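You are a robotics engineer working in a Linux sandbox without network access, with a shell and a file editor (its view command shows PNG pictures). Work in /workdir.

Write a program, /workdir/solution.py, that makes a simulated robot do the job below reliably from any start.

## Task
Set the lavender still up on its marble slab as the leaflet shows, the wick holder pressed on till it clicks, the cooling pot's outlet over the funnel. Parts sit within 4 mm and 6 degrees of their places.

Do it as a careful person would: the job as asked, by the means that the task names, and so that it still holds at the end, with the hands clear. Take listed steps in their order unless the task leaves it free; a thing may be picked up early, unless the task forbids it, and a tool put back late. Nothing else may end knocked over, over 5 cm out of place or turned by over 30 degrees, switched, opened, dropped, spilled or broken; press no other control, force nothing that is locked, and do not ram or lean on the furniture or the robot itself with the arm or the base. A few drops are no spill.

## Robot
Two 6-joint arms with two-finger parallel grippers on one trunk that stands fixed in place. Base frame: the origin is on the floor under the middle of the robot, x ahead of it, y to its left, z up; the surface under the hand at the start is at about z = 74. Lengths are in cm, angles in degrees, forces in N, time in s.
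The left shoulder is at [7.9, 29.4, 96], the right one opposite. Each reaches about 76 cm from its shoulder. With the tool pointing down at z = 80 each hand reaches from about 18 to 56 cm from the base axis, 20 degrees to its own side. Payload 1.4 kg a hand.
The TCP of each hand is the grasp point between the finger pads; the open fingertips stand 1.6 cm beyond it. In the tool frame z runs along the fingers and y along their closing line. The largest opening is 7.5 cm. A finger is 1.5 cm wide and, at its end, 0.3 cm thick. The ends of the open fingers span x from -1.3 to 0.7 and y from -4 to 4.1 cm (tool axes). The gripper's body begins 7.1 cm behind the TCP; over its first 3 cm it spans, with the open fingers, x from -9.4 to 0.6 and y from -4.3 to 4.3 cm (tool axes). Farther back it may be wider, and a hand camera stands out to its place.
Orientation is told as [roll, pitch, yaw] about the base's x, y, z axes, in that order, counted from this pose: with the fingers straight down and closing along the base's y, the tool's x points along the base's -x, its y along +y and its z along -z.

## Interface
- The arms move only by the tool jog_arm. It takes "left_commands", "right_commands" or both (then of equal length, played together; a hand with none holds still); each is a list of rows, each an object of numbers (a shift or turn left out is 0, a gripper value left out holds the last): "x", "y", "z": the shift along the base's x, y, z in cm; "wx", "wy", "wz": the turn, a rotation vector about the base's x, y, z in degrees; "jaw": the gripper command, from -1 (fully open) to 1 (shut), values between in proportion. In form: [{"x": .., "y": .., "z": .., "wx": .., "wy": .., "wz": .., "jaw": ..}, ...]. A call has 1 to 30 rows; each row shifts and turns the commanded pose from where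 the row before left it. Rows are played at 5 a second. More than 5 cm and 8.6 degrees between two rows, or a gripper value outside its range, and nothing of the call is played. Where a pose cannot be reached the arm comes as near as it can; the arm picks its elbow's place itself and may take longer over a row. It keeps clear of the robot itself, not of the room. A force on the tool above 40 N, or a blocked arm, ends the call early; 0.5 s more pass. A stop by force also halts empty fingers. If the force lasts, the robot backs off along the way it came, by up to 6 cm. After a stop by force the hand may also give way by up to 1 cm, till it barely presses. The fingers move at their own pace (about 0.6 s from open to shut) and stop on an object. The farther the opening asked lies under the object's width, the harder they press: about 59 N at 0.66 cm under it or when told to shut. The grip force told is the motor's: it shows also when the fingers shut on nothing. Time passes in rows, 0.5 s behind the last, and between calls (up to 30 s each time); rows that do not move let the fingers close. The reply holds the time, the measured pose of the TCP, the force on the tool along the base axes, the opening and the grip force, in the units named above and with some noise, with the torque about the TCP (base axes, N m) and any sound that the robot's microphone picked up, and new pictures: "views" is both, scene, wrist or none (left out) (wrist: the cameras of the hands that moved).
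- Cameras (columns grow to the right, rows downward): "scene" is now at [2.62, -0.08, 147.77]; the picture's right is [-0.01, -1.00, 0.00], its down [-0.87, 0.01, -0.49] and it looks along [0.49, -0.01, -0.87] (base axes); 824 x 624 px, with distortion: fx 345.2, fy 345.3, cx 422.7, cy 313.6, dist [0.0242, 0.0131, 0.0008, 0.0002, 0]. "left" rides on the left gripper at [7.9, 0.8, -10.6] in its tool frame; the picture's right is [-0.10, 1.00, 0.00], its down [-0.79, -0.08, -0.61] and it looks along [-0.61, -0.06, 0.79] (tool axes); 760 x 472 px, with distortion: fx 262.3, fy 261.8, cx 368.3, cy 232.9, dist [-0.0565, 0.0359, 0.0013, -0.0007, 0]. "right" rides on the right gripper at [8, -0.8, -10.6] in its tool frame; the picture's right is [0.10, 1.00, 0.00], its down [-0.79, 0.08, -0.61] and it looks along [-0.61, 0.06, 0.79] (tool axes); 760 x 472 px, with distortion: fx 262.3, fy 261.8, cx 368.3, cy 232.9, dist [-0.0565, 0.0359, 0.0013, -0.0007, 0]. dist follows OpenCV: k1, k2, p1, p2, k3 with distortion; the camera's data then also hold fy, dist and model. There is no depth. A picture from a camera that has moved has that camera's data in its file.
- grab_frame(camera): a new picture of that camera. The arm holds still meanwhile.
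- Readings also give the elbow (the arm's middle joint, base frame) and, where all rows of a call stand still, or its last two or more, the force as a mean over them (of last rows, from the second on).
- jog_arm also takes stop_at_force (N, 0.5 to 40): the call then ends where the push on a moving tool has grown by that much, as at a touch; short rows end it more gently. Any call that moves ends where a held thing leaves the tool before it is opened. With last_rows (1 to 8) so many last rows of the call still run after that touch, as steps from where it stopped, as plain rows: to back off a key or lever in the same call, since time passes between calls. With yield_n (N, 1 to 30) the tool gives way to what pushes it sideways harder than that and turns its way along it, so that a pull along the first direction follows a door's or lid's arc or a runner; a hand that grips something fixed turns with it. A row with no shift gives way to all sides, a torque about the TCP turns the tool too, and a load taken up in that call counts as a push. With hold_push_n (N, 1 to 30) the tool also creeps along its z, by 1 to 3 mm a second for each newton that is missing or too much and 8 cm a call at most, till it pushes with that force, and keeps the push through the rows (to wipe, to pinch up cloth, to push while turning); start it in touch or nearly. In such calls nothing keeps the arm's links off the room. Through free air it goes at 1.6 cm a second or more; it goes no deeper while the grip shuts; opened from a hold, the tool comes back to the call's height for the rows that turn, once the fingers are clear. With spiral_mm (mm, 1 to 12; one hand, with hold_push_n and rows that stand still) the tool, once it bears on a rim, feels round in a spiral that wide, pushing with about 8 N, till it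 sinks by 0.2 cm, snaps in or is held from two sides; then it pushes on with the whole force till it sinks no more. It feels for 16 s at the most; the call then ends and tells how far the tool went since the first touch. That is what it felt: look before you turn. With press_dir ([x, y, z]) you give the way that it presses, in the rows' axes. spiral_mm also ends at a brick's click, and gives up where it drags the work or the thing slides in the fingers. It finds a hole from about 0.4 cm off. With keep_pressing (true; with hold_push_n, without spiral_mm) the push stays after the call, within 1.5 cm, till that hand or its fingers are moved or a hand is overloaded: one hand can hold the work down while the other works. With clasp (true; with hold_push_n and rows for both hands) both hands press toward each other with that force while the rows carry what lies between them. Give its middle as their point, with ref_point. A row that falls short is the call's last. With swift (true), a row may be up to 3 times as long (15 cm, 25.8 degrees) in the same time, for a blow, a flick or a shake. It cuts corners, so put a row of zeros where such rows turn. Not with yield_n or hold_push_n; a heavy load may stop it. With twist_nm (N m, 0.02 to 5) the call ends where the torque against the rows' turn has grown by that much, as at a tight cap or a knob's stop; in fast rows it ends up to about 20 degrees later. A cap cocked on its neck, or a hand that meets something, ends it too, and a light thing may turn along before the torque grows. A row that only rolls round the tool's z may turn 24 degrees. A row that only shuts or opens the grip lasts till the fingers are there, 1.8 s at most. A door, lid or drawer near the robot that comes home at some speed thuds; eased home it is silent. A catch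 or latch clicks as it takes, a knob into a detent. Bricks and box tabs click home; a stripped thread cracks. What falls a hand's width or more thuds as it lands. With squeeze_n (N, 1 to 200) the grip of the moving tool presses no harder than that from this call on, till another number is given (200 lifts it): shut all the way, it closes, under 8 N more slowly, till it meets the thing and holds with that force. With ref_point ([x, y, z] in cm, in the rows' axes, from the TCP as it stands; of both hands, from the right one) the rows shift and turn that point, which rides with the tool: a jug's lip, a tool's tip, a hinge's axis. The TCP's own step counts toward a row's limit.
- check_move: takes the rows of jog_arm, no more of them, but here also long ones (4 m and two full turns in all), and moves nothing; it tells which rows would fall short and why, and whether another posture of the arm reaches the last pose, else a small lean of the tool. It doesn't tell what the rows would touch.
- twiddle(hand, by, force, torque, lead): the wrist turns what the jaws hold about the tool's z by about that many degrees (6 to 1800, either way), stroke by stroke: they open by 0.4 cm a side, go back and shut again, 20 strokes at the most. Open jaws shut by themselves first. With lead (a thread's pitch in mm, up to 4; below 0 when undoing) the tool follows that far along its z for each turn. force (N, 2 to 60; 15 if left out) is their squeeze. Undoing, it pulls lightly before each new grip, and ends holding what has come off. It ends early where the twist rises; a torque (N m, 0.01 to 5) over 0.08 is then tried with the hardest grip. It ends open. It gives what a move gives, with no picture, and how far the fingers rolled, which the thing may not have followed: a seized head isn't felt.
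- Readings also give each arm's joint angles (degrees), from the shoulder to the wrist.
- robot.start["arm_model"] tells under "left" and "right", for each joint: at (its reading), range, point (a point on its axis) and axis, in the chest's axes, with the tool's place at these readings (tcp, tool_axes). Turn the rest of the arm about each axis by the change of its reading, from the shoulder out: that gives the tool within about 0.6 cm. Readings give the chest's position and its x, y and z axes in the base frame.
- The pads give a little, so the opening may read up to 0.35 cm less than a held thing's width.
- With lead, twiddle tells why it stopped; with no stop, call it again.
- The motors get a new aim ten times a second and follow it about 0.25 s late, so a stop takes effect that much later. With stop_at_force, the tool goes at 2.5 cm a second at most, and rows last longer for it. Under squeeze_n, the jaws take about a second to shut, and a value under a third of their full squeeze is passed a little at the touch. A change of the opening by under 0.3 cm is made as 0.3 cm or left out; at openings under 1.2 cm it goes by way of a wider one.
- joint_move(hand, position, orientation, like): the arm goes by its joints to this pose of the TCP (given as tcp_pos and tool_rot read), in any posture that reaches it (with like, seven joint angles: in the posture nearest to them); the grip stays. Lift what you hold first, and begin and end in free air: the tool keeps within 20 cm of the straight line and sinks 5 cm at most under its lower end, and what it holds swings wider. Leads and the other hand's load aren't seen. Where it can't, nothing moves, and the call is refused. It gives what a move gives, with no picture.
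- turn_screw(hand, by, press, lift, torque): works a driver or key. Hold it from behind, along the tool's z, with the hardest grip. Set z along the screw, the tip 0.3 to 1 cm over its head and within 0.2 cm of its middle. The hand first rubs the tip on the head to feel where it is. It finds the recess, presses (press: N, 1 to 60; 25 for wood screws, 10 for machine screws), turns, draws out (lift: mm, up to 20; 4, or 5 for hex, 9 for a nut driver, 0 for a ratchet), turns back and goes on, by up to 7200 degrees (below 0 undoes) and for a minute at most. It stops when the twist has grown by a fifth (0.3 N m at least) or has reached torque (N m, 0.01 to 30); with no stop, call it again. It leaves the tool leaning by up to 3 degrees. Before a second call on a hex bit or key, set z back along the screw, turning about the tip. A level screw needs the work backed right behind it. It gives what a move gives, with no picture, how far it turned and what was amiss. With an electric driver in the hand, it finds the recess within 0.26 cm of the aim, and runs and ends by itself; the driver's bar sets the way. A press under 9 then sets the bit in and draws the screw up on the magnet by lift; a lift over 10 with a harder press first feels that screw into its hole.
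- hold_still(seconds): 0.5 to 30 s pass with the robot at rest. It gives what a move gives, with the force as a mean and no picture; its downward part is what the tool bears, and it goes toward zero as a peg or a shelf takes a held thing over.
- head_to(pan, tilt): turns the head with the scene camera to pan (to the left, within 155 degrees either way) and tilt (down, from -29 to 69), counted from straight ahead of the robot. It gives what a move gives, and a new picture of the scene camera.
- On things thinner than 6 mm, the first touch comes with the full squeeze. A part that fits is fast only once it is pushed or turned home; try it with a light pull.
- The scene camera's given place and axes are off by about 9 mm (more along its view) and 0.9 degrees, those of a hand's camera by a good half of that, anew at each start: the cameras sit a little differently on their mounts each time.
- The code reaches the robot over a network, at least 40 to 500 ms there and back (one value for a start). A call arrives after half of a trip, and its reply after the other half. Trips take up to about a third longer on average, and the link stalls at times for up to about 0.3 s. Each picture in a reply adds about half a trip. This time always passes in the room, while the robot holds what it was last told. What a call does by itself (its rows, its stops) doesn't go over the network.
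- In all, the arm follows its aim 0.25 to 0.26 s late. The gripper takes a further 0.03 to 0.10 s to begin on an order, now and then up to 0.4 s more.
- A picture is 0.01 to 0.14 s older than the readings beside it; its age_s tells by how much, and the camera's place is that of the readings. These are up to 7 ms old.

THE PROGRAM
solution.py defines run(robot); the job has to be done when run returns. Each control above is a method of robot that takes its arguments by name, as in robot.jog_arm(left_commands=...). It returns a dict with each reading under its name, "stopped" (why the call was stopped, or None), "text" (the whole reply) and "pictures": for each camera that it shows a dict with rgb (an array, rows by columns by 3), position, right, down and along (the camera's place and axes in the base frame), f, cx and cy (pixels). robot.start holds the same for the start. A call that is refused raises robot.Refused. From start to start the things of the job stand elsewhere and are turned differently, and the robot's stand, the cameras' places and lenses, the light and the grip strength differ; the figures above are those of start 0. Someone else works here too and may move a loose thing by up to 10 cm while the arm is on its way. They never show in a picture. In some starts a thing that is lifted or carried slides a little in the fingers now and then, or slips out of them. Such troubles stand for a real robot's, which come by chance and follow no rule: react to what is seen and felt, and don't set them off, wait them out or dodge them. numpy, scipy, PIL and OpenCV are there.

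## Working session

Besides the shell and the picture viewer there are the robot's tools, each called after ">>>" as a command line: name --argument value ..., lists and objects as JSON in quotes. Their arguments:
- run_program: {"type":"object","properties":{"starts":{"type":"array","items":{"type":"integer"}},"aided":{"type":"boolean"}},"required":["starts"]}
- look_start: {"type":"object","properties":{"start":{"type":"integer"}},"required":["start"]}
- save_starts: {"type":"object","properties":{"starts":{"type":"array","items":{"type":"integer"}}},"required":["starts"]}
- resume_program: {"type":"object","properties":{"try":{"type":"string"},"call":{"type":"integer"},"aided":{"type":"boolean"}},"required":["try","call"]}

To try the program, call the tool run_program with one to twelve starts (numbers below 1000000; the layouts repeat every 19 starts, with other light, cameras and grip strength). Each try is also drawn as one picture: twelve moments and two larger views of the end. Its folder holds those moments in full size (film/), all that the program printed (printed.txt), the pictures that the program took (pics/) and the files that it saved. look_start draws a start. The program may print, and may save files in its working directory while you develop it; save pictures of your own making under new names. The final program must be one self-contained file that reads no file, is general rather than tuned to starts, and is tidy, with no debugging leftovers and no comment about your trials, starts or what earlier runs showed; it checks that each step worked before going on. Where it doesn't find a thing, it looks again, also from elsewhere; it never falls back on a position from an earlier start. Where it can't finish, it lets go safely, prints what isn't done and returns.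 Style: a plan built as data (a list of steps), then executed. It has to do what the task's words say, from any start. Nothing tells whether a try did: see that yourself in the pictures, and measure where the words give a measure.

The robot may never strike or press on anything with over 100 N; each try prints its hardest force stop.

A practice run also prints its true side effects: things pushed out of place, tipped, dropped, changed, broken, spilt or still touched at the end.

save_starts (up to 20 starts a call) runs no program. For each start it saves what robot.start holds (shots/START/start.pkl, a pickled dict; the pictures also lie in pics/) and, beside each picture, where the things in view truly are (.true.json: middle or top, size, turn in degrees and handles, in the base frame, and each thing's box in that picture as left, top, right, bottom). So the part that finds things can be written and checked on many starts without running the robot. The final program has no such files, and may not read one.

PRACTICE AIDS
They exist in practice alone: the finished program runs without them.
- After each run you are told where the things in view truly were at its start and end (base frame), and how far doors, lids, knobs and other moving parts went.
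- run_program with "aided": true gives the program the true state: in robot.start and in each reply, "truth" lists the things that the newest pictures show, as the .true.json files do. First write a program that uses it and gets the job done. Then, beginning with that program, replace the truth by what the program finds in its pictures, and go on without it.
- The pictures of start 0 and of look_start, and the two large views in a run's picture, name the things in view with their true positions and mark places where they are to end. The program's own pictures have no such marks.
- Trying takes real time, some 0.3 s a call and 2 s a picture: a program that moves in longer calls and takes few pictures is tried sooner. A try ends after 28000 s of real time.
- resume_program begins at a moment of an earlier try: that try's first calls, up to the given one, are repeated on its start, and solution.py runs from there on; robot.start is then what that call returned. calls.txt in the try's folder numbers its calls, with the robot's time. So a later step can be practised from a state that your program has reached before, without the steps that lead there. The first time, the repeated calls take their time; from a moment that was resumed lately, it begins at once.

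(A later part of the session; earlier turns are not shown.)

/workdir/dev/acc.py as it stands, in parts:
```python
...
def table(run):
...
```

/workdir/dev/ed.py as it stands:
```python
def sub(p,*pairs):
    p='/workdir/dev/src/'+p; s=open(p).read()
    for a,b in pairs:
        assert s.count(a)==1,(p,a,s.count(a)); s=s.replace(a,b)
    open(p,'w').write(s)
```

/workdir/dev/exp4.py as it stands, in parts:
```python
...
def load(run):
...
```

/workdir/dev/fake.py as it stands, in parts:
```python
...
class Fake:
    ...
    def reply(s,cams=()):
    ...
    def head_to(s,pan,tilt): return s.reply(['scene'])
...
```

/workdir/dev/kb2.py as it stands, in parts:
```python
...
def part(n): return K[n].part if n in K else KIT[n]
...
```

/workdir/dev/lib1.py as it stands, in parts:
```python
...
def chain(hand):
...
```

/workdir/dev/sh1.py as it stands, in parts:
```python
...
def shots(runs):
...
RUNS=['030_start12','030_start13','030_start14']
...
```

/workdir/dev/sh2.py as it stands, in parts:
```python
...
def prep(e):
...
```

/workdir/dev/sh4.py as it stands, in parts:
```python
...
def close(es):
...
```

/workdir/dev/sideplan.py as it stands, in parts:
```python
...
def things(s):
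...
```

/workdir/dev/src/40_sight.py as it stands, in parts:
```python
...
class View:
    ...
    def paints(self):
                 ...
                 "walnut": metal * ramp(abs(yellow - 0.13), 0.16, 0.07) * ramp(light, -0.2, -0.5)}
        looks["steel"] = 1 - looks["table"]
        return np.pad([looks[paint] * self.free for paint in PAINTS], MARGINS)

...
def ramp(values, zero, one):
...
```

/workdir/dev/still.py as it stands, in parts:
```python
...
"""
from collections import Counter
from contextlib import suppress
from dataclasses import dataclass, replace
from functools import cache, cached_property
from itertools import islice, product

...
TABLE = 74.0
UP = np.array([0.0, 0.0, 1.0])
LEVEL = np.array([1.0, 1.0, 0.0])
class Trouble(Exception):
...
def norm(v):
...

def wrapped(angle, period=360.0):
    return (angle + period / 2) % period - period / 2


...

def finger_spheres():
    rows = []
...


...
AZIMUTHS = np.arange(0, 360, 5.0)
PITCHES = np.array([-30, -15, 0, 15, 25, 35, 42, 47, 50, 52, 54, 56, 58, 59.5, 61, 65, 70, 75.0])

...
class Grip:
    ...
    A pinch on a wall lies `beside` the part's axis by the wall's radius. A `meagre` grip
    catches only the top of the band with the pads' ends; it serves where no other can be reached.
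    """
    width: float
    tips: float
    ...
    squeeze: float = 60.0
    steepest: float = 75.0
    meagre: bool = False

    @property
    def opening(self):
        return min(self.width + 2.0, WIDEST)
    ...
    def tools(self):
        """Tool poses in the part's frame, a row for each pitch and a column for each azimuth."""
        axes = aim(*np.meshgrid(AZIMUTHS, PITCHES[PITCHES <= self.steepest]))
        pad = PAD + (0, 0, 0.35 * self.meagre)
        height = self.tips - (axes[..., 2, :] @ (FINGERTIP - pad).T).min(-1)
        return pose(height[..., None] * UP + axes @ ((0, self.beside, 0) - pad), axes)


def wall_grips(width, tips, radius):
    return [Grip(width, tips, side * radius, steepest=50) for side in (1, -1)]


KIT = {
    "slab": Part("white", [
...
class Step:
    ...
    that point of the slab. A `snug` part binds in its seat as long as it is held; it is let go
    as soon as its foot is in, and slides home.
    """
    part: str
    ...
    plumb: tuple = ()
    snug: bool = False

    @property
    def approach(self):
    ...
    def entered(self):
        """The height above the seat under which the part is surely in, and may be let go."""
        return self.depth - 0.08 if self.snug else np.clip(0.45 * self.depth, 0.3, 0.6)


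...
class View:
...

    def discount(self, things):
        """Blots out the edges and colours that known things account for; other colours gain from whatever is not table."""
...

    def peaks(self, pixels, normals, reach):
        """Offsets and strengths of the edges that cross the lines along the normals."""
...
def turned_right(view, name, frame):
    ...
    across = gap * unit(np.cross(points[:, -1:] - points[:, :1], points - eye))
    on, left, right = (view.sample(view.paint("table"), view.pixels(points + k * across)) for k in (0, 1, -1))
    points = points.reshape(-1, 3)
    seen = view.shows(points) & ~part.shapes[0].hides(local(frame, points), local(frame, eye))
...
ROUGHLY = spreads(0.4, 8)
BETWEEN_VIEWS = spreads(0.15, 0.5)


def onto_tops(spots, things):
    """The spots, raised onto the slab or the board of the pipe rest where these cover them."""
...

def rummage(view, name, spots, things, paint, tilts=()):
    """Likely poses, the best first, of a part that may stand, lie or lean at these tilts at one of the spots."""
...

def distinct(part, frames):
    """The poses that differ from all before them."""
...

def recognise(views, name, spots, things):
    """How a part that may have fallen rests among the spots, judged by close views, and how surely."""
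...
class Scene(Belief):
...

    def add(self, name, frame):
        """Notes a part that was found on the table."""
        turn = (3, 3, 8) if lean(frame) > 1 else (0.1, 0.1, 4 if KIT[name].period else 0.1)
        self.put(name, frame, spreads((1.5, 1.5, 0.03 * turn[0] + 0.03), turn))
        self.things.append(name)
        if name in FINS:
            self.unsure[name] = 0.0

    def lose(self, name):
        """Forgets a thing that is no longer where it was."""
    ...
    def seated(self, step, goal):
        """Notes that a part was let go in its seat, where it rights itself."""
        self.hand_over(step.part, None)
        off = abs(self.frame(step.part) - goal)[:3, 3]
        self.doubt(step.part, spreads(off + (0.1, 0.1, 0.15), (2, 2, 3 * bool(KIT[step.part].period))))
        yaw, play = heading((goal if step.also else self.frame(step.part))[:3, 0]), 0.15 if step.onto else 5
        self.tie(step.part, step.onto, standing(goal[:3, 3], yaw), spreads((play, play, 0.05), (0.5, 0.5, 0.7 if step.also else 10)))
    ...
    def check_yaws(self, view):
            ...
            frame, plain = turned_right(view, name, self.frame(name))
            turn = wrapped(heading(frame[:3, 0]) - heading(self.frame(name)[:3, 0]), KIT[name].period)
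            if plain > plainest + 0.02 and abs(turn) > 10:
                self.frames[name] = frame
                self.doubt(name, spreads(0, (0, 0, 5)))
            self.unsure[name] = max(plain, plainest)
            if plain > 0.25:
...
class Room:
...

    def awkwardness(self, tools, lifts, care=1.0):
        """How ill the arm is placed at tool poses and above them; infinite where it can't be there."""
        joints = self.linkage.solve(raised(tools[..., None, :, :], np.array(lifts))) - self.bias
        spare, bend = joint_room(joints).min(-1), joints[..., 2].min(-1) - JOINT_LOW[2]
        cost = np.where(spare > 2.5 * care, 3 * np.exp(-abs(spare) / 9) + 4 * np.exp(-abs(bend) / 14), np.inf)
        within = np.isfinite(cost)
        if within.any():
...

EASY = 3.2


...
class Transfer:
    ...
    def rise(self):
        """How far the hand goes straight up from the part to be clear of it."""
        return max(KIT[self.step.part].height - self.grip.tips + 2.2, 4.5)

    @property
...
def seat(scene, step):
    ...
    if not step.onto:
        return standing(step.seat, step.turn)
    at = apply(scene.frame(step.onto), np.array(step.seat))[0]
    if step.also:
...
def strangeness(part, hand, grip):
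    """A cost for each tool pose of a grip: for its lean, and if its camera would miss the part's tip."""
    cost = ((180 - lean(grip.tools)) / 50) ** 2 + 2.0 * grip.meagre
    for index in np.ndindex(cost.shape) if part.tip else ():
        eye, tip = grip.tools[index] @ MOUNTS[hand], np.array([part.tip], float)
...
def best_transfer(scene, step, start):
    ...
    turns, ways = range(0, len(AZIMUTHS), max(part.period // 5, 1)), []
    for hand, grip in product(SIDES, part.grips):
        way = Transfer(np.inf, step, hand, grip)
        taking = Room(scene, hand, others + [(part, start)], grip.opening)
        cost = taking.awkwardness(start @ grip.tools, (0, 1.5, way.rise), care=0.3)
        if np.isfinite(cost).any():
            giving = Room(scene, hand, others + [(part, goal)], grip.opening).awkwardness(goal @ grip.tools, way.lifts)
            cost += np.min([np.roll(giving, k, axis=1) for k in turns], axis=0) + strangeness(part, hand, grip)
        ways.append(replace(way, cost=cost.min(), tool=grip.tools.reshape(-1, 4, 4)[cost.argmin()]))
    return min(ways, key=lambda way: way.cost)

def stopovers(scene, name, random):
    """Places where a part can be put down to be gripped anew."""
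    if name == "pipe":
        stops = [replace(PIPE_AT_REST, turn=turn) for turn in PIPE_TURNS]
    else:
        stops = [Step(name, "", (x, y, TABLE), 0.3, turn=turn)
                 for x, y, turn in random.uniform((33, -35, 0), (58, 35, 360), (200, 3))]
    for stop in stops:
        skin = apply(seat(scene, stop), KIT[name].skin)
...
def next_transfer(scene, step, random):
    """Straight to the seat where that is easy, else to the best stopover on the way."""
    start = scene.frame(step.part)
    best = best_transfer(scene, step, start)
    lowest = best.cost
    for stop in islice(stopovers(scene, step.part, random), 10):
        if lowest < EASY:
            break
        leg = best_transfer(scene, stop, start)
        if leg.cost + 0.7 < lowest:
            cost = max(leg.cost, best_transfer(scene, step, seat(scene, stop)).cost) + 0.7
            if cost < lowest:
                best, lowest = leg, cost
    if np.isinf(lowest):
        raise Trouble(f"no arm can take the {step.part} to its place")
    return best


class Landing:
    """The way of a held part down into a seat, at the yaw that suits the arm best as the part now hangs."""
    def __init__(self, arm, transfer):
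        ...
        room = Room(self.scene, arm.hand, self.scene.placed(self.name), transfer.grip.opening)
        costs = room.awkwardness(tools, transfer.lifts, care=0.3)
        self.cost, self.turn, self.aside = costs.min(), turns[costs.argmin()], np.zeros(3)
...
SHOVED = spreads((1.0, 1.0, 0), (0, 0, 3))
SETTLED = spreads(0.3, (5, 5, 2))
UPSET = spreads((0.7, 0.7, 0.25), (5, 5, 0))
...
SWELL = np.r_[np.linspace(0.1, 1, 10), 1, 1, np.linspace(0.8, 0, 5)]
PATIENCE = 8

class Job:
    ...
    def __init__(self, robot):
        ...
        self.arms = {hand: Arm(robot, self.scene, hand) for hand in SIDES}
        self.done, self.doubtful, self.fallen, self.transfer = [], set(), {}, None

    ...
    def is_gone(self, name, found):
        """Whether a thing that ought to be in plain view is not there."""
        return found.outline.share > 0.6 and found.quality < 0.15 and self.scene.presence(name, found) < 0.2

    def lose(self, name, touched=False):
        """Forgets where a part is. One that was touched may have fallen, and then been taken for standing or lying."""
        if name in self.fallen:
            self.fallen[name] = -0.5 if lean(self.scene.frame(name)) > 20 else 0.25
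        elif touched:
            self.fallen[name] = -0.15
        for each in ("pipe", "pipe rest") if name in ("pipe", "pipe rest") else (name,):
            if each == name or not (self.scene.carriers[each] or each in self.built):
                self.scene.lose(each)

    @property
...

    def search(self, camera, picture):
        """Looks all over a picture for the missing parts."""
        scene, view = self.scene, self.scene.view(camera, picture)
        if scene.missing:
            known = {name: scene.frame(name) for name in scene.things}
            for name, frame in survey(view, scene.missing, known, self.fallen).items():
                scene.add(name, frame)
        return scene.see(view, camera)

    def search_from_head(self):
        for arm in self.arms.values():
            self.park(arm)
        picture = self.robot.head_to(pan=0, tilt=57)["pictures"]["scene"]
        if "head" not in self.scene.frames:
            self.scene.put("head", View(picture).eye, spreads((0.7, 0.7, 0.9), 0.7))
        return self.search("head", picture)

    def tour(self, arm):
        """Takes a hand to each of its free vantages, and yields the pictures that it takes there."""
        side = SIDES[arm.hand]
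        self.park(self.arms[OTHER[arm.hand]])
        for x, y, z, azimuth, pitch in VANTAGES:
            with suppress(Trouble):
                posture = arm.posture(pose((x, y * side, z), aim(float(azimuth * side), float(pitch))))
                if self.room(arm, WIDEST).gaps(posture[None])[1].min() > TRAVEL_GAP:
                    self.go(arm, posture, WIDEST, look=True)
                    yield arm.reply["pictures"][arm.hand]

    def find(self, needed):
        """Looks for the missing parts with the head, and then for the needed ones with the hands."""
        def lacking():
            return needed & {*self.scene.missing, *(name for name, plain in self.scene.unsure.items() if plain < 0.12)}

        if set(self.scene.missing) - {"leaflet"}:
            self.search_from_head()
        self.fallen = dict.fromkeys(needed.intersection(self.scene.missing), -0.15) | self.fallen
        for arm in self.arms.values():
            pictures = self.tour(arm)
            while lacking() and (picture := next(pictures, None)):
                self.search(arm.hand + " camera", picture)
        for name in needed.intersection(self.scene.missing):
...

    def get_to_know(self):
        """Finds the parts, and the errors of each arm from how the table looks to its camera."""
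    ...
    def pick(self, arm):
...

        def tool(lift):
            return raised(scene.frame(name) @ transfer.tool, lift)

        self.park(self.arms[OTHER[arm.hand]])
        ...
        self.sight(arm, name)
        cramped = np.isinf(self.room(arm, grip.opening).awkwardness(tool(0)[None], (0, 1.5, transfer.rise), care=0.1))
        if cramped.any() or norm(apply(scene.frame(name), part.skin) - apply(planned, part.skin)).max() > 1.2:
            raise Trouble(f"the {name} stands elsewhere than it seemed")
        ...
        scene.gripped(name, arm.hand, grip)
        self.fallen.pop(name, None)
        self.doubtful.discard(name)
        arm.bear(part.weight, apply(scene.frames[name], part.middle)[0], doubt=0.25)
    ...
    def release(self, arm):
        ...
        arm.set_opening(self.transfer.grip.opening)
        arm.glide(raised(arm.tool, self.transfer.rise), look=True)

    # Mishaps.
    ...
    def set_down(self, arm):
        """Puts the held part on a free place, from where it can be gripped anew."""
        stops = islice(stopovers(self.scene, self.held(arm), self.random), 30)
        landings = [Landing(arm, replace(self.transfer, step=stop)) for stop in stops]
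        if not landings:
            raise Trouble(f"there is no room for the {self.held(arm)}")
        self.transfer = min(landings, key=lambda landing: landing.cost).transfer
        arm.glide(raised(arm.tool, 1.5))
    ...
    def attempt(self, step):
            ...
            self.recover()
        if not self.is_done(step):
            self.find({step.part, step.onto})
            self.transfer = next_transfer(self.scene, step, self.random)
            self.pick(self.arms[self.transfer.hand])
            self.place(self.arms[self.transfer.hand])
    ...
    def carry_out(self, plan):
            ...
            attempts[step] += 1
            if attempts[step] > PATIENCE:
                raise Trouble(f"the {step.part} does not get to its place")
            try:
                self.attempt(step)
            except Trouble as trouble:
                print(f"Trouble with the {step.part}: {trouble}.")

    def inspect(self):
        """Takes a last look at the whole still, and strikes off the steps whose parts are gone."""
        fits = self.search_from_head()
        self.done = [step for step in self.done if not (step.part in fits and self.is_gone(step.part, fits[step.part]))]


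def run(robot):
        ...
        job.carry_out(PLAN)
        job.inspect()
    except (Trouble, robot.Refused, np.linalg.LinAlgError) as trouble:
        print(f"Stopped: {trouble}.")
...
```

View /workdir/pics/a.png

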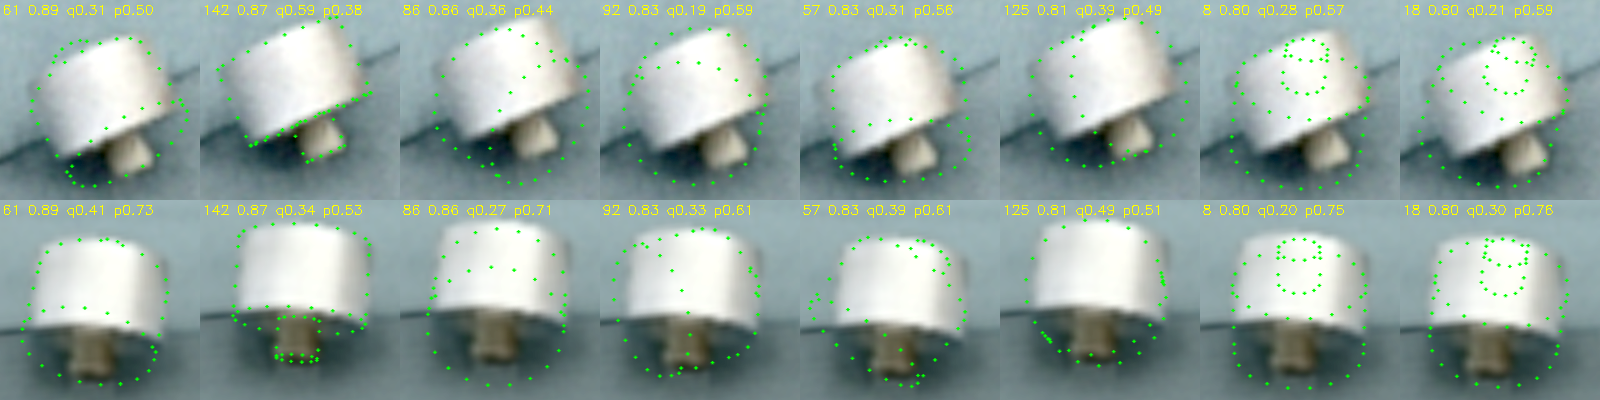

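```bash
cd /workdir/dev; export OMP_NUM_THREADS=1 OPENBLAS_NUM_THREADS=1; python - <<'E'
from ed import sub
sub('40_sight.py',
('''        looks["steel"] = 1 - looks["table"]
''','''        looks["steel"] = (1 - looks["table"]) * np.maximum(ramp(light, -0.7, -0.3), ramp(abs(warm), 0.45, 0.7))
'''))
E
./build.sh; python sh4.py wick thermometer sieve funnel flask burner; python - <<'E'
from sh2 import *
# the real slips: hover pictures of the toppled thermometer / lying pedestal
for run,name,ns in(('029_start49','thermometer',(281,286,288)),('029_start49','pedestal',range(200,206)),('029_start45','pipe',range(255,275))):
    E=load(run); print(run,name,[(e[1],e[3][:1],round(e[7].get(name,(0,))[0],2),e[9].get(name,{}).get('tilt')) for e in E if e[0]=='see' and e[1] in ns])
Q={}
for path in sorted(glob.glob('../runs/02[4-9]*/log.pkl')):
    for e in load(path.split('/')[-2]):
        if e[0]=='see' and e[10].endswith('pick/sight/study') and e[2] in e[7] and e[9].get(e[2],{}).get('tilt',9)<5: Q.setdefault(e[2],[]).append(e[7][e[2]][0])
for n,q in Q.items(): print(n,np.sort(q)[:6],np.median(q).round(2))
E
```

```text
12 sieve        tilt   0/  1 1.28 err [-0.57  0.4   0.07] alt 0.92@174 | 9s
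12 burner       tilt   0/  1 1.39 err [-0.64  0.49 -0.05] alt 1.05@141 | 7s
12 flask        tilt  90/ 90 1.15 err [-0.04  0.45 -0.03] alt 0.89@123 | 9s
12 thermometer  tilt 158/159 0.57 err [-0.33  0.33  0.04] alt 0.43@39 | 8s
13 funnel       tilt  41/ 42 0.56 err [-0.04 -0.12  0.  ] alt 0.40@138 | 11s
13 burner       tilt   0/  2 1.35 err [ 0.1  -0.32 -0.23] alt 1.10@174 | 6s
13 wick holder  tilt   0/  2 0.82 err [-0.18 -0.02  0.23] alt 0.80@84 | 4s
13 flask        tilt  90/ 89 1.24 err [-0.34 -0.3   0.18] alt 1.20@90 | 9s
14 thermometer  tilt  42/ 42 1.25 err [-0.67 -0.21 -0.04] alt 1.12@139 | 8s
14 sieve        tilt   0/  1 0.98 err [-0.07 -0.24  0.06] alt 0.68@119 | 11s
14 flask        tilt   0/  2 1.25 err [-0.41 -0.87 -0.07] alt 0.86@125 | 13s
14 wick holder  tilt 140/142 0.92 err [ 0.2  -0.61  0.05] alt 0.82@116 | 8s
14 burner       tilt  90/ 94 1.06 err [-0.15 -0.45 -0.05] alt 0.92@94 | 11s
029_start49 thermometer [(281, 'r', np.float64(0.2), 42), (286, 'h', np.float64(0.47), 42), (288, 'r', np.float64(0.13), 42)]
029_start49 pedestal [(200, 'h', np.float64(0.58), 90), (202, 'r', np.float64(0.55), 90), (203, 'r', np.float64(0.45), 90)]
029_start45 pipe [(259, 'h', np.float64(0.3), 98), (261, 'r', np.float64(0.08), 98), (266, 'h', np.float64(0.29), 98), (268, 'r', np.float64(0.07), 98), (273, 'h', np.float64(0.3), 98)]
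burner [0.05 0.34 0.36 0.37 0.41 0.52] 0.55
wick holder [0.27 0.4  0.47 0.49 0.5  0.52] 0.55
trivet [0.38 0.41 0.5  0.53 0.53 0.54] 0.57
boiler [0.48 0.49 0.5  0.5  0.51 0.51] 0.51
column [0.43 0.49 0.51 0.51 0.52 0.54] 0.55
sieve [0.39 0.43 0.43 0.5  0.5  0.51] 0.52
dome [0.45 0.5  0.52 0.52 0.52 0.56] 0.6
flask [0.35 0.37 0.47 0.47 0.49 0.49] 0.52
funnel [0.31 0.4  0.5  0.52 0.61 0.67] 0.71
pedestal [0.43 0.52 0.59 0.62 0.63 0.64] 0.68
pot [0.5  0.51 0.51 0.51 0.52 0.55] 0.58
coil [0.41 0.45 0.45 0.46 0.48 0.54] 0.57
pipe [0.21 0.41 0.42 0.47 0.48 0.48] 0.51
thermometer [0.3  0.48 0.51 0.52 0.55 0.56] 0.55
```

```bash
cd /workdir/dev; export OMP_NUM_THREADS=1 OPENBLAS_NUM_THREADS=1; cat > sh6.py <<'E'
from sh2 import *
import still as S
FIRST={r:next(pic(e) for e in load(r) if e[0]=='see') for r in RUNS}
def head(e):
    run,_,n,name,cam,p,sc,T,at=e; t0=time.time(); sc,v=prep(e); c=np.array(T[name]['centre']); oth=sc.placed(); part=KIT[name]
    spots=table_spots(v); v.discount(oth); b=View(FIRST[run]).tones; out=f'{run[-2:]} {name:12} tilt {T[name]["tilt"]:3} d {norm((at-c)[:2]):4.1f} '
    a=v.tones*np.median(b/v.tones); ch=ramp(norm(np.maximum(np.maximum(a-cv2.dilate(b,None),cv2.erode(b,None)-a),0)),.01,.05).astype(np.float32)
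    if name=='funnel': cv2.imwrite('../pics/a.png',np.vstack([v.rgb[100:450,:,::-1],np.dstack([ch*255]*3).astype('uint8')[100:450]]))
    for paint in(np.maximum(v.paint(part.paint),(1-v.paint('table'))/3),np.maximum(v.paint(part.paint)/4,np.minimum(ch*2,1-v.paint('table')))):
        F=S.rummage(v,name,spots,oth,paint); P=[]
        F=sorted([(s-.01*norm((apply(f,part.middle)[0]-at)[:2]),f) for s,f in F],key=first,reverse=True)
        for s,f in F:
            m=apply(f,part.middle)[0]
            known=any(norm(m[:2]-np.array(t['centre'][:2]))<4 for k,t in T.items() if k!=name and k in KIT and k not in LARGE and (k not in sc.things or sc.frame(k)[0,3]>150))
            if all(norm(m-q)>5 for _,q in P) and (not known or norm((m-c)[:2])<3): P.append((s,m))
        out+=' '.join(f'{s:.2f}'+('*' if norm((m-c)[:2])<4.5 else '') for s,m in P[:4])+' | '
    return out
if __name__=='__main__':
    E=[e for e in shots(RUNS) if e[4]=='head' and e[3] in e[7] and e[7][e[3]]['centre'][2]>74 and (e[7][e[3]]['tilt']>5 or e[3] in('wick holder','sieve'))]
    with Pool(2) as p:
        for r in p.imap(head,E): print(r,flush=True)
E
time python sh6.py
```

```text
12 sieve        tilt   0 d  7.4 0.94* 0.52 0.40 0.13 | 0.95* 0.36 | 
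12 pipe         tilt  99 d 15.8 0.96* 0.27 0.23 0.19 | 0.97* 0.48 0.16 0.14 | 
12 dome         tilt 122 d 17.6 1.32* 0.04 -0.18 -0.26 | 1.33* -0.06 | 
12 coil         tilt  96 d 21.8 0.87* 0.35 0.30 0.13 | 0.89* 0.29 0.20 0.13 | 
12 flask        tilt  90 d 11.9 1.35* 0.23 0.14 0.10 | 1.33* 0.48 0.31 | 
12 pot          tilt  33 d 12.0 1.05* 0.70* 0.41 0.36 | 1.04* 0.76* 0.41 0.26 | 
12 pedestal     tilt  90 d  5.5 1.31* 0.30 0.29 | 1.31* | 
12 column       tilt  90 d  9.7 1.11* | 1.11* | 
12 thermometer  tilt 158 d  4.5 0.13 0.07 0.06 -0.06 | 0.48 | 
13 funnel       tilt  41 d  8.6 -0.16 -0.17 -0.21 -0.23 | 0.37* | 
13 pot          tilt  89 d  5.4 1.47* 0.60 0.35 0.26 | 1.47* 0.18 0.15 | 
13 column       tilt  90 d 18.2 1.22* -0.55 | 1.23* | 
13 wick holder  tilt   0 d 12.3 1.01* 0.69 0.57 0.55 | 0.74 0.60 0.57 0.45 | 
13 pedestal     tilt  90 d 13.2 1.16* 0.65 -0.13 | 1.16* | 
13 dome         tilt 121 d 25.4 1.14* | 1.13* | 
13 flask        tilt  90 d  5.6 1.27* | 1.27* 0.58 0.55 | 
14 thermometer  tilt  42 d 11.3 1.09* -0.01 -0.02 -0.03 | 1.09* | 
14 coil         tilt  96 d 14.4 1.14* 0.17 -0.52 -0.52 | 1.12* 0.45 0.31 0.22 | 
14 sieve        tilt   0 d  8.6 1.02* 0.68 0.17 0.16 | 1.01* 0.67 | 
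14 column       tilt 168 d  3.0 1.42* -0.19 -0.20 -0.30 | 1.43* 0.41 | 
14 pipe         tilt 100 d 15.0 0.66* 0.44 0.38 0.28 | 0.67 0.65* 0.55 0.39 | 
14 wick holder  tilt 140 d 14.6 0.80 0.66* 0.61 0.58 | 0.80 0.50 0.29 | 
14 burner       tilt  90 d  0.8 0.99* 0.87 0.00 -0.04 | 0.78 0.76 0.54* 0.26 | 
real	0m54.230s
user	1m35.976s
sys	0m1.217s
```

View /workdir/pics/a.png

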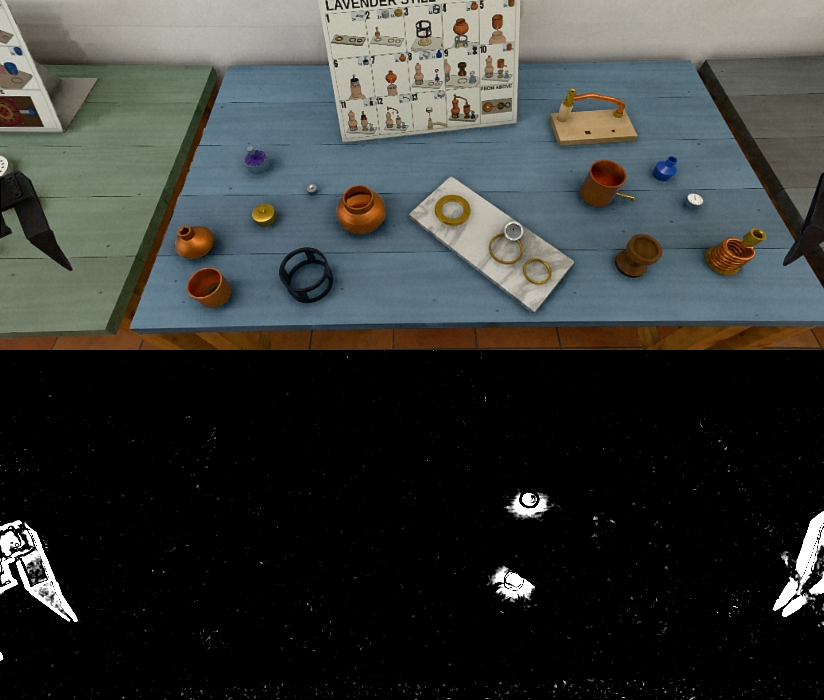

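```bash
cd /workdir/dev; export OMP_NUM_THREADS=1 OPENBLAS_NUM_THREADS=1; python - <<'E'
from ed import sub
sub('10_geometry.py',
("from collections import Counter\nfrom contextlib import suppress\n","from collections import Counter\nfrom contextlib import suppress\nfrom copy import deepcopy\n"),
("from itertools import islice, product","from itertools import chain, islice, product"),
('''def wrapped(''','''def is_fallen(frame):
    return lean(frame) > 10


def wrapped('''))
sub('20_arm.py',
('''def finger_spheres():''','''def drawn_back(tools, distance, axial):
    """Tool poses drawn back along the fingers, or else straight up."""
    return tools @ pose(-np.multiply.outer(distance, UP)) if axial else raised(tools, distance)


def finger_spheres():'''))
sub('30_kit.py',
("PITCHES = np.array([-30, -15, 0, 15, 25, 35, 42, 47, 50, 52, 54, 56, 58, 59.5, 61, 65, 70, 75.0])",
 "PITCHES = np.r_[-180:16:15, 25, 35, 42, 47, 50, 52, 54, 56, 58, 59.5, 61, 65, 70, 75:180:15]"),
('''    catches only the top of the band with the pads' ends; it serves where no other can be reached.
''','''    catches only the top of the band with the pads' ends; it serves where no other can be reached.
    The fingers lean against the part's axis within the range of `pitches`.
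'''),
("    steepest: float = 75.0\n","    pitches: tuple = (-30, 75)\n"),
("PITCHES[PITCHES <= self.steepest]","PITCHES[PITCHES == PITCHES.clip(*self.pitches)]"),
("height = self.tips - (axes[..., 2, :] @ (FINGERTIP - pad).T).min(-1)\n","height = self.tips + np.maximum((axes[..., 2, :] @ (pad - FINGERTIP).T).max(-1), 1.7 - pad[2])\n"),
('''        return pose(height[..., None] * UP + axes @ ((0, self.beside, 0) - pad), axes)
''','''        return pose(height[..., None] * UP + axes @ ((0, self.beside, 0) - pad), axes)

    @cached_property
    def anyhow(self):
        """The forms of this grip that serve for a part that does not stand."""
        pitches = (-50, 50) if self.beside else (-180, 180)
        return [replace(self, pitches=pitches, meagre=meagre) for meagre in {self.meagre, not self.beside}]
'''),
("side * radius, steepest=50)","side * radius, pitches=(-30, 50))"),
('''    as soon as its foot is in, and slides home.
''','''    as soon as its foot is in, and slides home. On the bare table a part may also `lie`.
'''),
("    snug: bool = False\n","    snug: bool = False\n    lie: tuple = ()\n"),
('''        return self.depth - 0.08 if self.snug else np.clip(0.45 * self.depth, 0.3, 0.6)
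''','''        if not self.onto:
            return 0.8
        return self.depth - 0.08 if self.snug else np.clip(0.45 * self.depth, 0.3, 0.6)
'''))
s=open('src/40_sight.py').read(); a=s.index('    def discount'); b=s.index('    def peaks')
s=s[:a]+'''    def without(self, things):
        """A copy without the edges and colours that known things account for.

        All that stands out from the table then counts a little toward every paint.
        """
        view = deepcopy(self)
        layers, view.palette = {paint: view.paint(paint) for paint in PAINTS}, PAINTS
        for part, frame in things:
            pixels, normals, _ = Outline(self, part, frame, things).drawn(frame)
            strokes = pixels[:, None] + normals[:, None, ::-1] * [(4, -4), (-4, 4)]
            cv2.polylines(view.free, np.round(strokes).astype(np.int32), False, 0, 3)
            hull = cv2.convexHull(np.round(self.pixels(apply(frame, part.skin)).clip(-4000, 4000)).astype(np.int32))
            for paint in (part.paint, "steel", "grey") if len(pixels) else ():
                cv2.fillConvexPoly(layers[paint], hull, 0)
        for paint in PAINTS[1:]:
            np.maximum(layers[paint], 0.6 * layers["steel"], out=layers[paint])
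        vars(view).pop("ridges", None)
        return view

'''+s[b:]
open('src/40_sight.py','w').write(s)
sub('45_find.py',
('''    on, left, right = (view.sample(view.paint("table"), view.pixels(points + k * across)) for k in (0, 1, -1))
''','''    ground = np.maximum(view.paint("table"), view.paint("white"))
    on, left, right = (view.sample(ground, view.pixels(points + k * across)) for k in (0, 1, -1))
'''))
s=open('src/47_fallen.py').read(); a=s.index('def rummage'); b=s.index('def distinct'); c=s.index('def recognise')
s=s[:a]+'''def rummage(view, name, spots, things, tilts=()):
    """Likely poses, with their scores, of a part that may stand, lie or lean at these tilts at one of the spots."""
    part, found = KIT[name], []
    paint = np.maximum(view.paint(part.paint), (1 - view.paint("table")) / 3)
    spots = onto_tops(spots, things)
    spots = spots[view.shows(spots) & open_spots(view, spots, things)]
    side, spin = part.lying[0]
    for rest in [(0, 0), *part.lying, *((tilt, spin) for tilt in tilts if abs(tilt - side) > 12)]:
        yaws = range(0, 360, 12 if name == "pipe" else 24) if rest[0] % 180 else yaws_to_try(name)
        found += candidates(view, spots, part, part.resting(*rest), yaws, paint, 14)
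    return sorted((each for each in found if can_rest(part, each[1], things, 1.6)), key=first, reverse=True)


def likely_spots(view, name, last, things):
    """The spots in a wide view at which a part may be that was last seen in some pose, the best first."""
    found = [(score, apply(frame, KIT[name].mark)[0])
             for score, frame in rummage(view.without(things), name, table_spots(view), things) if score > 0.6]
    return [spot for _, spot in sorted(found, key=lambda each: 0.01 * norm(each[1] - last[:3, 3]) - each[0])]


'''+s[b:c]+'''def recognise(views, name, spot, things, hunches):
    """How well close views show a part that may have fallen near a spot, and its pose.

    The hunches are poses to be tried in any case. These and upright poses win where it is close.
    """
    part, tilts = KIT[name], () if name in ("pipe", "trivet") else TILTS
    views = [view.without(things) for view in views]
    around = np.array([(x, y, TABLE) for x, y in product(np.arange(-7, 7, 0.7), repeat=2) if np.hypot(x, y) < 6.5])

    def judged(frame, views):
        lever = carried(frame[:3, 3] - apply(frame, part.middle)[0])
        spread, scores = lever @ ROUGHLY @ lever.T, dict.fromkeys(views, UNDECIDED)
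        for view in views * 2:
            if found := fit(view, part, frame, spread, things):
                score = found.quality + 0.8 * paint_score(view, part, found.frame, 2, things).max()
                scores[view] = UNDECIDED + (score - UNDECIDED) * min(1, found.outline.share + 0.2)
                frame, spread = found.frame, np.linalg.inv(np.linalg.inv(spread) + found.evidence(frame)[0]) + BETWEEN_VIEWS
        return np.mean(list(scores.values())) + 0.04 * (not is_fallen(frame)), frame

    found = [(score + 0.02, frame) for score, frame in (judged(hunch, views) for hunch in hunches)
             if can_rest(part, frame, [], 0.6) or any(norm(frame - hunch).max() < 0.8 for hunch in hunches)]
    for k, view in enumerate(views):
        frames = [frame for _, frame in rummage(view, name, spot * LEVEL + around, things, tilts)]
        judgements = [judged(frame, views[k:] + views[:k]) for frame in islice(distinct(part, frames), 10)]
        found += [each for each in judgements if can_rest(part, each[1], things, 0.7)]
    return max(found, key=first, default=(0, None))
'''
s=s.replace("BETWEEN_VIEWS = spreads(0.15, 0.5)\n","BETWEEN_VIEWS = spreads(0.15, 0.5)\nUNDECIDED = 0.42\nRECOGNISED = 0.52\n")
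s=s.replace('''    found = [(score + 0.02, frame) for score, frame in (judged(hunch, views) for hunch in hunches)
             if can_rest(part, frame, [], 0.6) or any(norm(frame - hunch).max() < 0.8 for hunch in hunches)]
''','''    found = [judged(hunch, views) for hunch in hunches if norm(apply(hunch, part.mark)[0, :2] - spot[:2]) < 6.5]
''').replace("These and upright poses win where it is close.","Upright poses win where it is close.")
open('src/47_fallen.py','w').write(s)
sub('55_scene.py',
('''        """Notes a part that was found on the table."""
        turn = (3, 3, 8) if lean(frame) > 1 else (0.1, 0.1, 4 if KIT[name].period else 0.1)
        self.put(name, frame, spreads((1.5, 1.5, 0.03 * turn[0] + 0.03), turn))
        self.things.append(name)
''','''        """Notes a part that was found standing on the table or, given a spread, in any pose."""
        if spread is None:
            spread = spreads((1.5, 1.5, 0.033), (0.1, 0.1, 4 if KIT[name].period else 0.1))
        self.put(name, frame, spread)
        self.things.append(name)
'''),
("    def add(self, name, frame):","    def add(self, name, frame, spread=None):"),
('''        self.hand_over(step.part, None)
        off''','''        self.hand_over(step.part, None)
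        if step.lie:
            return self.doubt(step.part, ROUGHLY)
        off'''),
('''            turn = wrapped(heading(frame[:3, 0]) - heading(self.frame(name)[:3, 0]), KIT[name].period)
''','''            turn = wrapped(heading(frame[:3, 0] @ self.frame(name)[:3, :3]), KIT[name].period)
'''),
('''                self.doubt(name, spreads(0, (0, 0, 5)))
''','''                spin = np.r_[0, 0, 0, np.radians(5) * frame[:3, 2]]
                self.doubt(name, np.outer(spin, spin))
'''))
sub('70_plan.py',
('''    def awkwardness(self, tools, lifts, care=1.0):
        """How ill the arm is placed at tool poses and above them; infinite where it can't be there."""
        joints = self.linkage.solve(raised(tools[..., None, :, :], np.array(lifts))) - self.bias
        spare, bend = joint_room(joints).min(-1), joints[..., 2].min(-1) - JOINT_LOW[2]
        cost = np.where(spare > 2.5 * care, 3 * np.exp(-abs(spare) / 9) + 4 * np.exp(-abs(bend) / 14), np.inf)
''','''    def awkwardness(self, tools, lifts, care=1.0, axial=False):
        """How ill the arm is placed at tool poses and drawn back from them; infinite where it can't be there."""
        spare, slant = np.inf, 180 - lean(tools)
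        for along_fingers in (False, True)[:1 + axial]:
            joints = self.linkage.solve(drawn_back(tools[..., None, :, :], np.array(lifts), along_fingers)) - self.bias
            spare = np.minimum(spare, joint_room(joints).min(-1))
        bend = joints[..., 2].min(-1) - JOINT_LOW[2]
        cost = 3 * np.exp(-abs(spare) / 9) + 4 * np.exp(-abs(bend) / 14) + 0.5 * (slant / 50) ** 2
        cost = np.where((spare > 2.5 * care) & (slant < 92), cost, np.inf)
'''))
sub('72_grips.py',
('''        """How far the hand goes straight up from the part to be clear of it."""
        return max(KIT[self.step.part].height - self.grip.tips + 2.2, 4.5)
''','''        """How far the hand draws back from the part to be clear of it."""
        part = KIT[self.step.part]
        return max(part.height - self.grip.tips + 2.2, 4.5, (self.grip not in part.grips) * min(part.radius + 1, 7))
'''),
("        return standing(step.seat, step.turn)\n","        return standing(step.seat, step.turn) @ KIT[step.part].resting(*step.lie)\n"),
('''    """A cost for each tool pose of a grip: for its lean, and if its camera would miss the part's tip."""
    cost = ((180 - lean(grip.tools)) / 50) ** 2 + 2.0 * grip.meagre
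''','''    """A cost for each tool pose of a grip: if it is meagre, and if its camera would miss the part's tip."""
    cost = np.full(grip.tools.shape[:2], 2.0 * grip.meagre)
'''),
('''    for hand, grip in product(SIDES, part.grips):
''','''    grips = [form for grip in part.grips for form in grip.anyhow] if is_fallen(start) else part.grips
    for hand, grip in product(SIDES, grips):
'''),
("(0, 1.5, way.rise), care=0.3)","(0, 1.5, way.rise), 0.3, is_fallen(start))"),
('''            giving = Room(scene, hand, others + [(part, goal)], grip.opening).awkwardness(goal @ grip.tools, way.lifts)
''','''            giving = Room(scene, hand, others + [(part, goal)], grip.opening)
            giving = giving.awkwardness(goal @ grip.tools, way.lifts, axial=bool(step.lie))
'''),
('''def stopovers(scene, name, random):
    """Places where a part can be put down to be gripped anew."""
    if name == "pipe":
        stops = [replace(PIPE_AT_REST, turn=turn) for turn in PIPE_TURNS]
    else:
        stops = [Step(name, "", (x, y, TABLE), 0.3, turn=turn)
                 for x, y, turn in random.uniform((33, -35, 0), (58, 35, 360), (200, 3))]
''','''def stopovers(scene, name, random, lying=False):
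    """Places where a part can be put down, upright or on its side, to be gripped anew."""
    if name == "pipe" and not lying:
        stops = [replace(PIPE_AT_REST, turn=turn) for turn in PIPE_TURNS if "pipe rest" in scene.things]
    else:
        stops = [Step(name, "", (x, y, TABLE), 0.3, turn=turn, lie=lie)
                 for x, y, turn in random.uniform((33, -35, 0), (58, 35, 360), (200, 3))
                 for lie in (KIT[name].lying if lying else [()])]
'''),
('''    """Straight to the seat where that is easy, else to the best stopover on the way."""
    start = scene.frame(step.part)
    best = best_transfer(scene, step, start)
    lowest = best.cost
    for stop in islice(stopovers(scene, step.part, random), 10):
        if lowest < EASY:
            break
        leg = best_transfer(scene, stop, start)
        if leg.cost + 0.7 < lowest:
            cost = max(leg.cost, best_transfer(scene, step, seat(scene, stop)).cost) + 0.7
            if cost < lowest:
                best, lowest = leg, cost
''','''    """Straight to the seat where that is easy, else to the best stopover on the way.

    A fallen part that can't well be stood up is first laid down in a handier way.
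    """
    start = scene.frame(step.part)
    best = best_transfer(scene, step, start)
    lowest, upright = best.cost, list(islice(stopovers(scene, step.part, random), 10))
    for stop in chain(upright, islice(stopovers(scene, step.part, random, lying=True), 40 * is_fallen(start))):
        if lowest < (BEARABLE if stop.lie else EASY):
            break
        leg, toll = best_transfer(scene, stop, start), 2.0 if stop.lie else 0.7
        if leg.cost + toll < lowest:
            goals = [step, *upright[:2]] if stop.lie else [step]
            cost = max(leg.cost, min(best_transfer(scene, goal, seat(scene, stop)).cost for goal in goals)) + toll
            if cost < lowest:
                best, lowest = leg, cost
'''),
("EASY = 3.2\n","EASY, BEARABLE = 3.2, 8.0\n"),
("costs = room.awkwardness(tools, transfer.lifts, care=0.3)","costs = room.awkwardness(tools, transfer.lifts, 0.3, bool(self.step.lie))"))
s=open('src/80_job.py').read()
a=s.index('    def lose(self'); b=s.index('    @property\n    def built')
s=s[:a]+'''    def lose(self, name, touched=False):
        """Forgets where a part is. One that was touched, or was lost before, may have fallen."""
        self.losses[name] += 1 + touched
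        self.lost[name] = self.scene.frame(name)
        self.done = [step for step in self.done if step.part != name or step.clicks]
        for each in ("pipe", "pipe rest") if name in ("pipe", "pipe rest") else (name,):
            if each == name or not (self.scene.carriers[each] or each in self.built or is_fallen(self.scene.frame(each))):
                self.scene.lose(each)

'''+s[b:]
a=s.index('    def search(self'); b=s.index('    def get_to_know')
s=s[:a]+'''    def search(self, camera, picture):
        """Looks all over a picture for the missing parts that stand on the table; returns the view."""
        scene, view = self.scene, self.scene.view(camera, picture)
        if scene.missing:
            known = {name: scene.frame(name) for name in scene.things}
            for name, frame in survey(view, scene.missing, known).items():
                scene.add(name, frame)
        scene.see(view, camera)
        return view

    def search_from_head(self):
        """Forgets the things that the head sees to be gone, and looks for all that are missing."""
        for arm in self.arms.values():
            self.park(arm)
        picture = self.robot.head_to(pan=0, tilt=57)["pictures"]["scene"]
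        if "head" not in self.scene.frames:
            self.scene.put("head", View(picture).eye, spreads((0.7, 0.7, 0.9), 0.7))
        view = self.scene.view("head", picture)
        for name in [step.part for step in reversed(PLAN)]:
            if name in self.scene.things and self.is_gone(name, self.scene.try_fit(view, "head", name, JOSTLED)):
                self.lose(name, touched=name in self.built)
        return self.search("head", picture)

    def peer(self, arm, tool):
        """The picture that an open hand takes at a pose; None if it has no room there."""
        self.park(self.arms[OTHER[arm.hand]])
        with suppress(Trouble):
            posture = arm.posture(tool)
            if self.room(arm, WIDEST).gaps(posture[None])[1].min() > TRAVEL_GAP:
                self.go(arm, posture, WIDEST, look=True)
                return arm.reply["pictures"][arm.hand]
        return None

    def tour(self):
        """Takes each hand to its vantages, and yields it with the pictures that it takes there."""
        for (hand, side), (x, y, z, azimuth, pitch) in product(SIDES.items(), VANTAGES):
            if picture := self.peer(self.arms[hand], pose((x, y * side, z), aim(float(azimuth * side), float(pitch)))):
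                yield hand, picture

    def close_views(self, spot, distance):
        """Yields views of a spot from the handiest places, each from a new side."""
        sights = []
        for hand, tool, sight in lookouts(self.scene, spot, distance):
            if all(sight @ other < 0.82 for other in sights) and (picture := self.peer(self.arms[hand], tool)):
                sights.append(sight)
                view = self.scene.view(hand + " camera", picture)
                self.scene.see(view, hand + " camera")
                yield view

    def leads(self, name, last, overview):
        """Yields the spots at which a lost part may be, the likeliest first."""
        yield from likely_spots(overview, name, last, self.scene.placed())[:12]
        yield apply(last, KIT[name].mark)[0]
        if "slab" in self.scene.things:
            yield from apply(self.scene.frame("slab"), np.array([(-10, 0, 2), (0, 0, 2), (10, 0, 2)]))
        for hand, picture in self.tour():
            yield from likely_spots(self.scene.view(hand + " camera", picture), name, last, self.scene.placed())[:1]

    def track_down(self, name, last, overview):
        """Looks closely at one spot after another, till it is plain where and how a lost part rests."""
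        scene, tried, hunches = self.scene, [], [last, self.scene.frame(name)]
        scene.lose(name)
        for spot in self.leads(name, last, overview):
            if any(norm((spot - other)[:2]) < 4.5 for other in tried):
                continue
            tried.append(spot)
            views = list(islice(self.close_views(spot, 5.5 + 1.2 * KIT[name].radius), 2))
            score, frame = recognise(views, name, spot, scene.placed(), hunches) if views else (0, None)
            if score > RECOGNISED:
                if frame[2, 3] < TABLE + 0.4 and lean(frame) < 7:
                    scene.add(name, standing((*frame[:2, 3], TABLE), heading(frame[:3, 0])))
                else:
                    scene.add(name, frame, spreads((0.6, 0.6, 0.2), 3))
                for view in views:
                    scene.check_yaws(view)
                return

    def find(self, needed):
        """Looks for the missing parts with the head, and then for the lost and needed ones with the hands."""
        def lacking():
            return needed & {*self.scene.missing, *(name for name, plain in self.scene.unsure.items() if plain < 0.12)}

        if set(self.scene.missing) - {"leaflet"}:
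            overview = self.search_from_head()
            for name, last in list(self.lost.items()):
                if name not in LARGE and (self.losses[name] > 1 or name in self.scene.missing):
                    self.track_down(name, last, overview)
                if name in self.scene.things or name not in needed:
                    del self.lost[name]
        pictures = self.tour()
        while lacking() and (seen := next(pictures, None)):
            self.search(seen[0] + " camera", seen[1])
        for name in needed.intersection(self.scene.missing):
            self.lost.setdefault(name, standing((45, 0, TABLE)))
            raise Trouble(f"the {name} is nowhere to be seen")

'''+s[b:]
open('src/80_job.py','w').write(s)
sub('80_job.py',
("self.done, self.doubtful, self.fallen, self.transfer = [], set(), {}, None","self.done, self.doubtful, self.transfer = [], set(), None\n        self.lost, self.losses = {}, Counter()"),
("        return found.outline.share > 0.6 and","        return found and found.outline.share > 0.6 and"),
('''        for arm in self.arms.values():
            for picture in self.tour(arm):
                self.scene.see_fingers(arm.hand, picture)
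                self.search(arm.hand + " camera", picture)
''','''        for hand, picture in self.tour():
            self.scene.see_fingers(hand, picture)
            self.search(hand + " camera", picture)
'''),
("        self.fallen.pop(name, None)\n",""),
('''        def tool(lift):
            return raised(scene.frame(name) @ transfer.tool, lift)
''','''        def tool(lift):
            return drawn_back(scene.frame(name) @ transfer.tool, lift, is_fallen(planned))
'''),
("cramped = np.isinf(self.room(arm, grip.opening).awkwardness(tool(0)[None], (0, 1.5, transfer.rise), care=0.1))\n        if cramped.any() or",
 "cost = self.room(arm, grip.opening).awkwardness(tool(0)[None], (0, 1.5, transfer.rise), 0.1, is_fallen(planned))\n        if np.isinf(cost).any() or"),
("        arm.glide(raised(arm.tool, self.transfer.rise), look=True)\n","        arm.glide(drawn_back(arm.tool, self.transfer.rise, bool(step.lie)), look=True)\n"),
('''        stops = islice(stopovers(self.scene, self.held(arm), self.random), 30)
        landings = [Landing(arm, replace(self.transfer, step=stop)) for stop in stops]
''','''        stops = [stop for lying in (False, True) for stop in islice(stopovers(self.scene, self.held(arm), self.random, lying), 30)]
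        landings = [Landing(arm, replace(self.transfer, step=stop)) for stop in stops]
'''),
("key=lambda landing: landing.cost).transfer","key=lambda landing: landing.cost + 5 * bool(landing.step.lie)).transfer"),
("SETTLED = spreads","JOSTLED = spreads(0.2, 1)\nSETTLED = spreads"),
("PATIENCE = 8","PATIENCE = 12"),
('''            if attempts[step] > PATIENCE:
                raise Trouble(f"the {step.part} does not get to its place")
            try:
                self.attempt(step)
''','''            if attempts[step] > PATIENCE:
                raise Trouble(f"the {step.part} does not get to its place")
            try:
                self.attempt(step)
                if len(self.done) == len(plan):
                    self.search_from_head()
'''),
('''    def inspect(self):
        """Takes a last look at the whole still, and strikes off the steps whose parts are gone."""
        fits = self.search_from_head()
        self.done = [step for step in self.done if not (step.part in fits and self.is_gone(step.part, fits[step.part]))]

''',''),
("        job.inspect()\n",""),
('''        if not self.is_done(step):
            self.find({step.part, step.onto})
''','''        self.find({step.part, step.onto})
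        if not self.is_done(step) and all(each in self.done for each in PLAN[:PLAN.index(step)]):
'''),
)
sub('72_grips.py',('''class Landing:''','''def lookouts(scene, spot, distance):
    """Hands and tool poses from which to look at a spot, the handiest first, with the ways to their cameras."""
    axes = aim(*np.meshgrid(np.arange(0, 360, 30.0), (0.0, 20.0, 40.0))).reshape(-1, 3, 3)
    ways = []
    for hand, (farther, toll) in product(SIDES, ((0, 0), (6, 2), (14, 4))):
        tools = pose(spot - (distance + farther) * axes[..., 2], axes)
        for cost, tool in zip(Room(scene, hand, scene.placed(), WIDEST).awkwardness(tools, (0,)), tools):
            eye = (tool @ MOUNTS[hand])[:3, 3]
            if np.isfinite(cost):
                hidden = any(part.hides(local(frame, spot[None]), local(frame, eye))[0] for part, frame in scene.placed())
                ways.append((cost + toll + 8 * hidden, hand, tool, unit(eye - spot)))
    return [way[1:] for way in sorted(ways, key=first)]


class Landing:'''))
E
./build.sh; grep -n "def attempt" -A18 still.py; python sr.py
```

```text
2252:    def attempt(self, step):
2253-        """Takes the part of a step to its seat or a stopover, from wherever it is by now."""
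2254-        if self.transfer:
2255-            self.recover()
2256-        self.find({step.part, step.onto})
2257-        if not self.is_done(step) and all(each in self.done for each in PLAN[:PLAN.index(step)]):
2258-            self.transfer = next_transfer(self.scene, step, self.random)
2259-            self.pick(self.arms[self.transfer.hand])
2260-            self.place(self.arms[self.transfer.hand])
2261-            self.transfer = None
2262-        if self.is_done(step):
2263-            self.done.append(step)
2264-            for arm in self.arms.values():
2265-                arm.clicked = False
2266-
2267-    def carry_out(self, plan):
2268-        """Does the steps in their order, and goes on to the next only when one is seen to be done."""
2269-        attempts = Counter()
2270-        while len(self.done) < len(plan):
18 []
```

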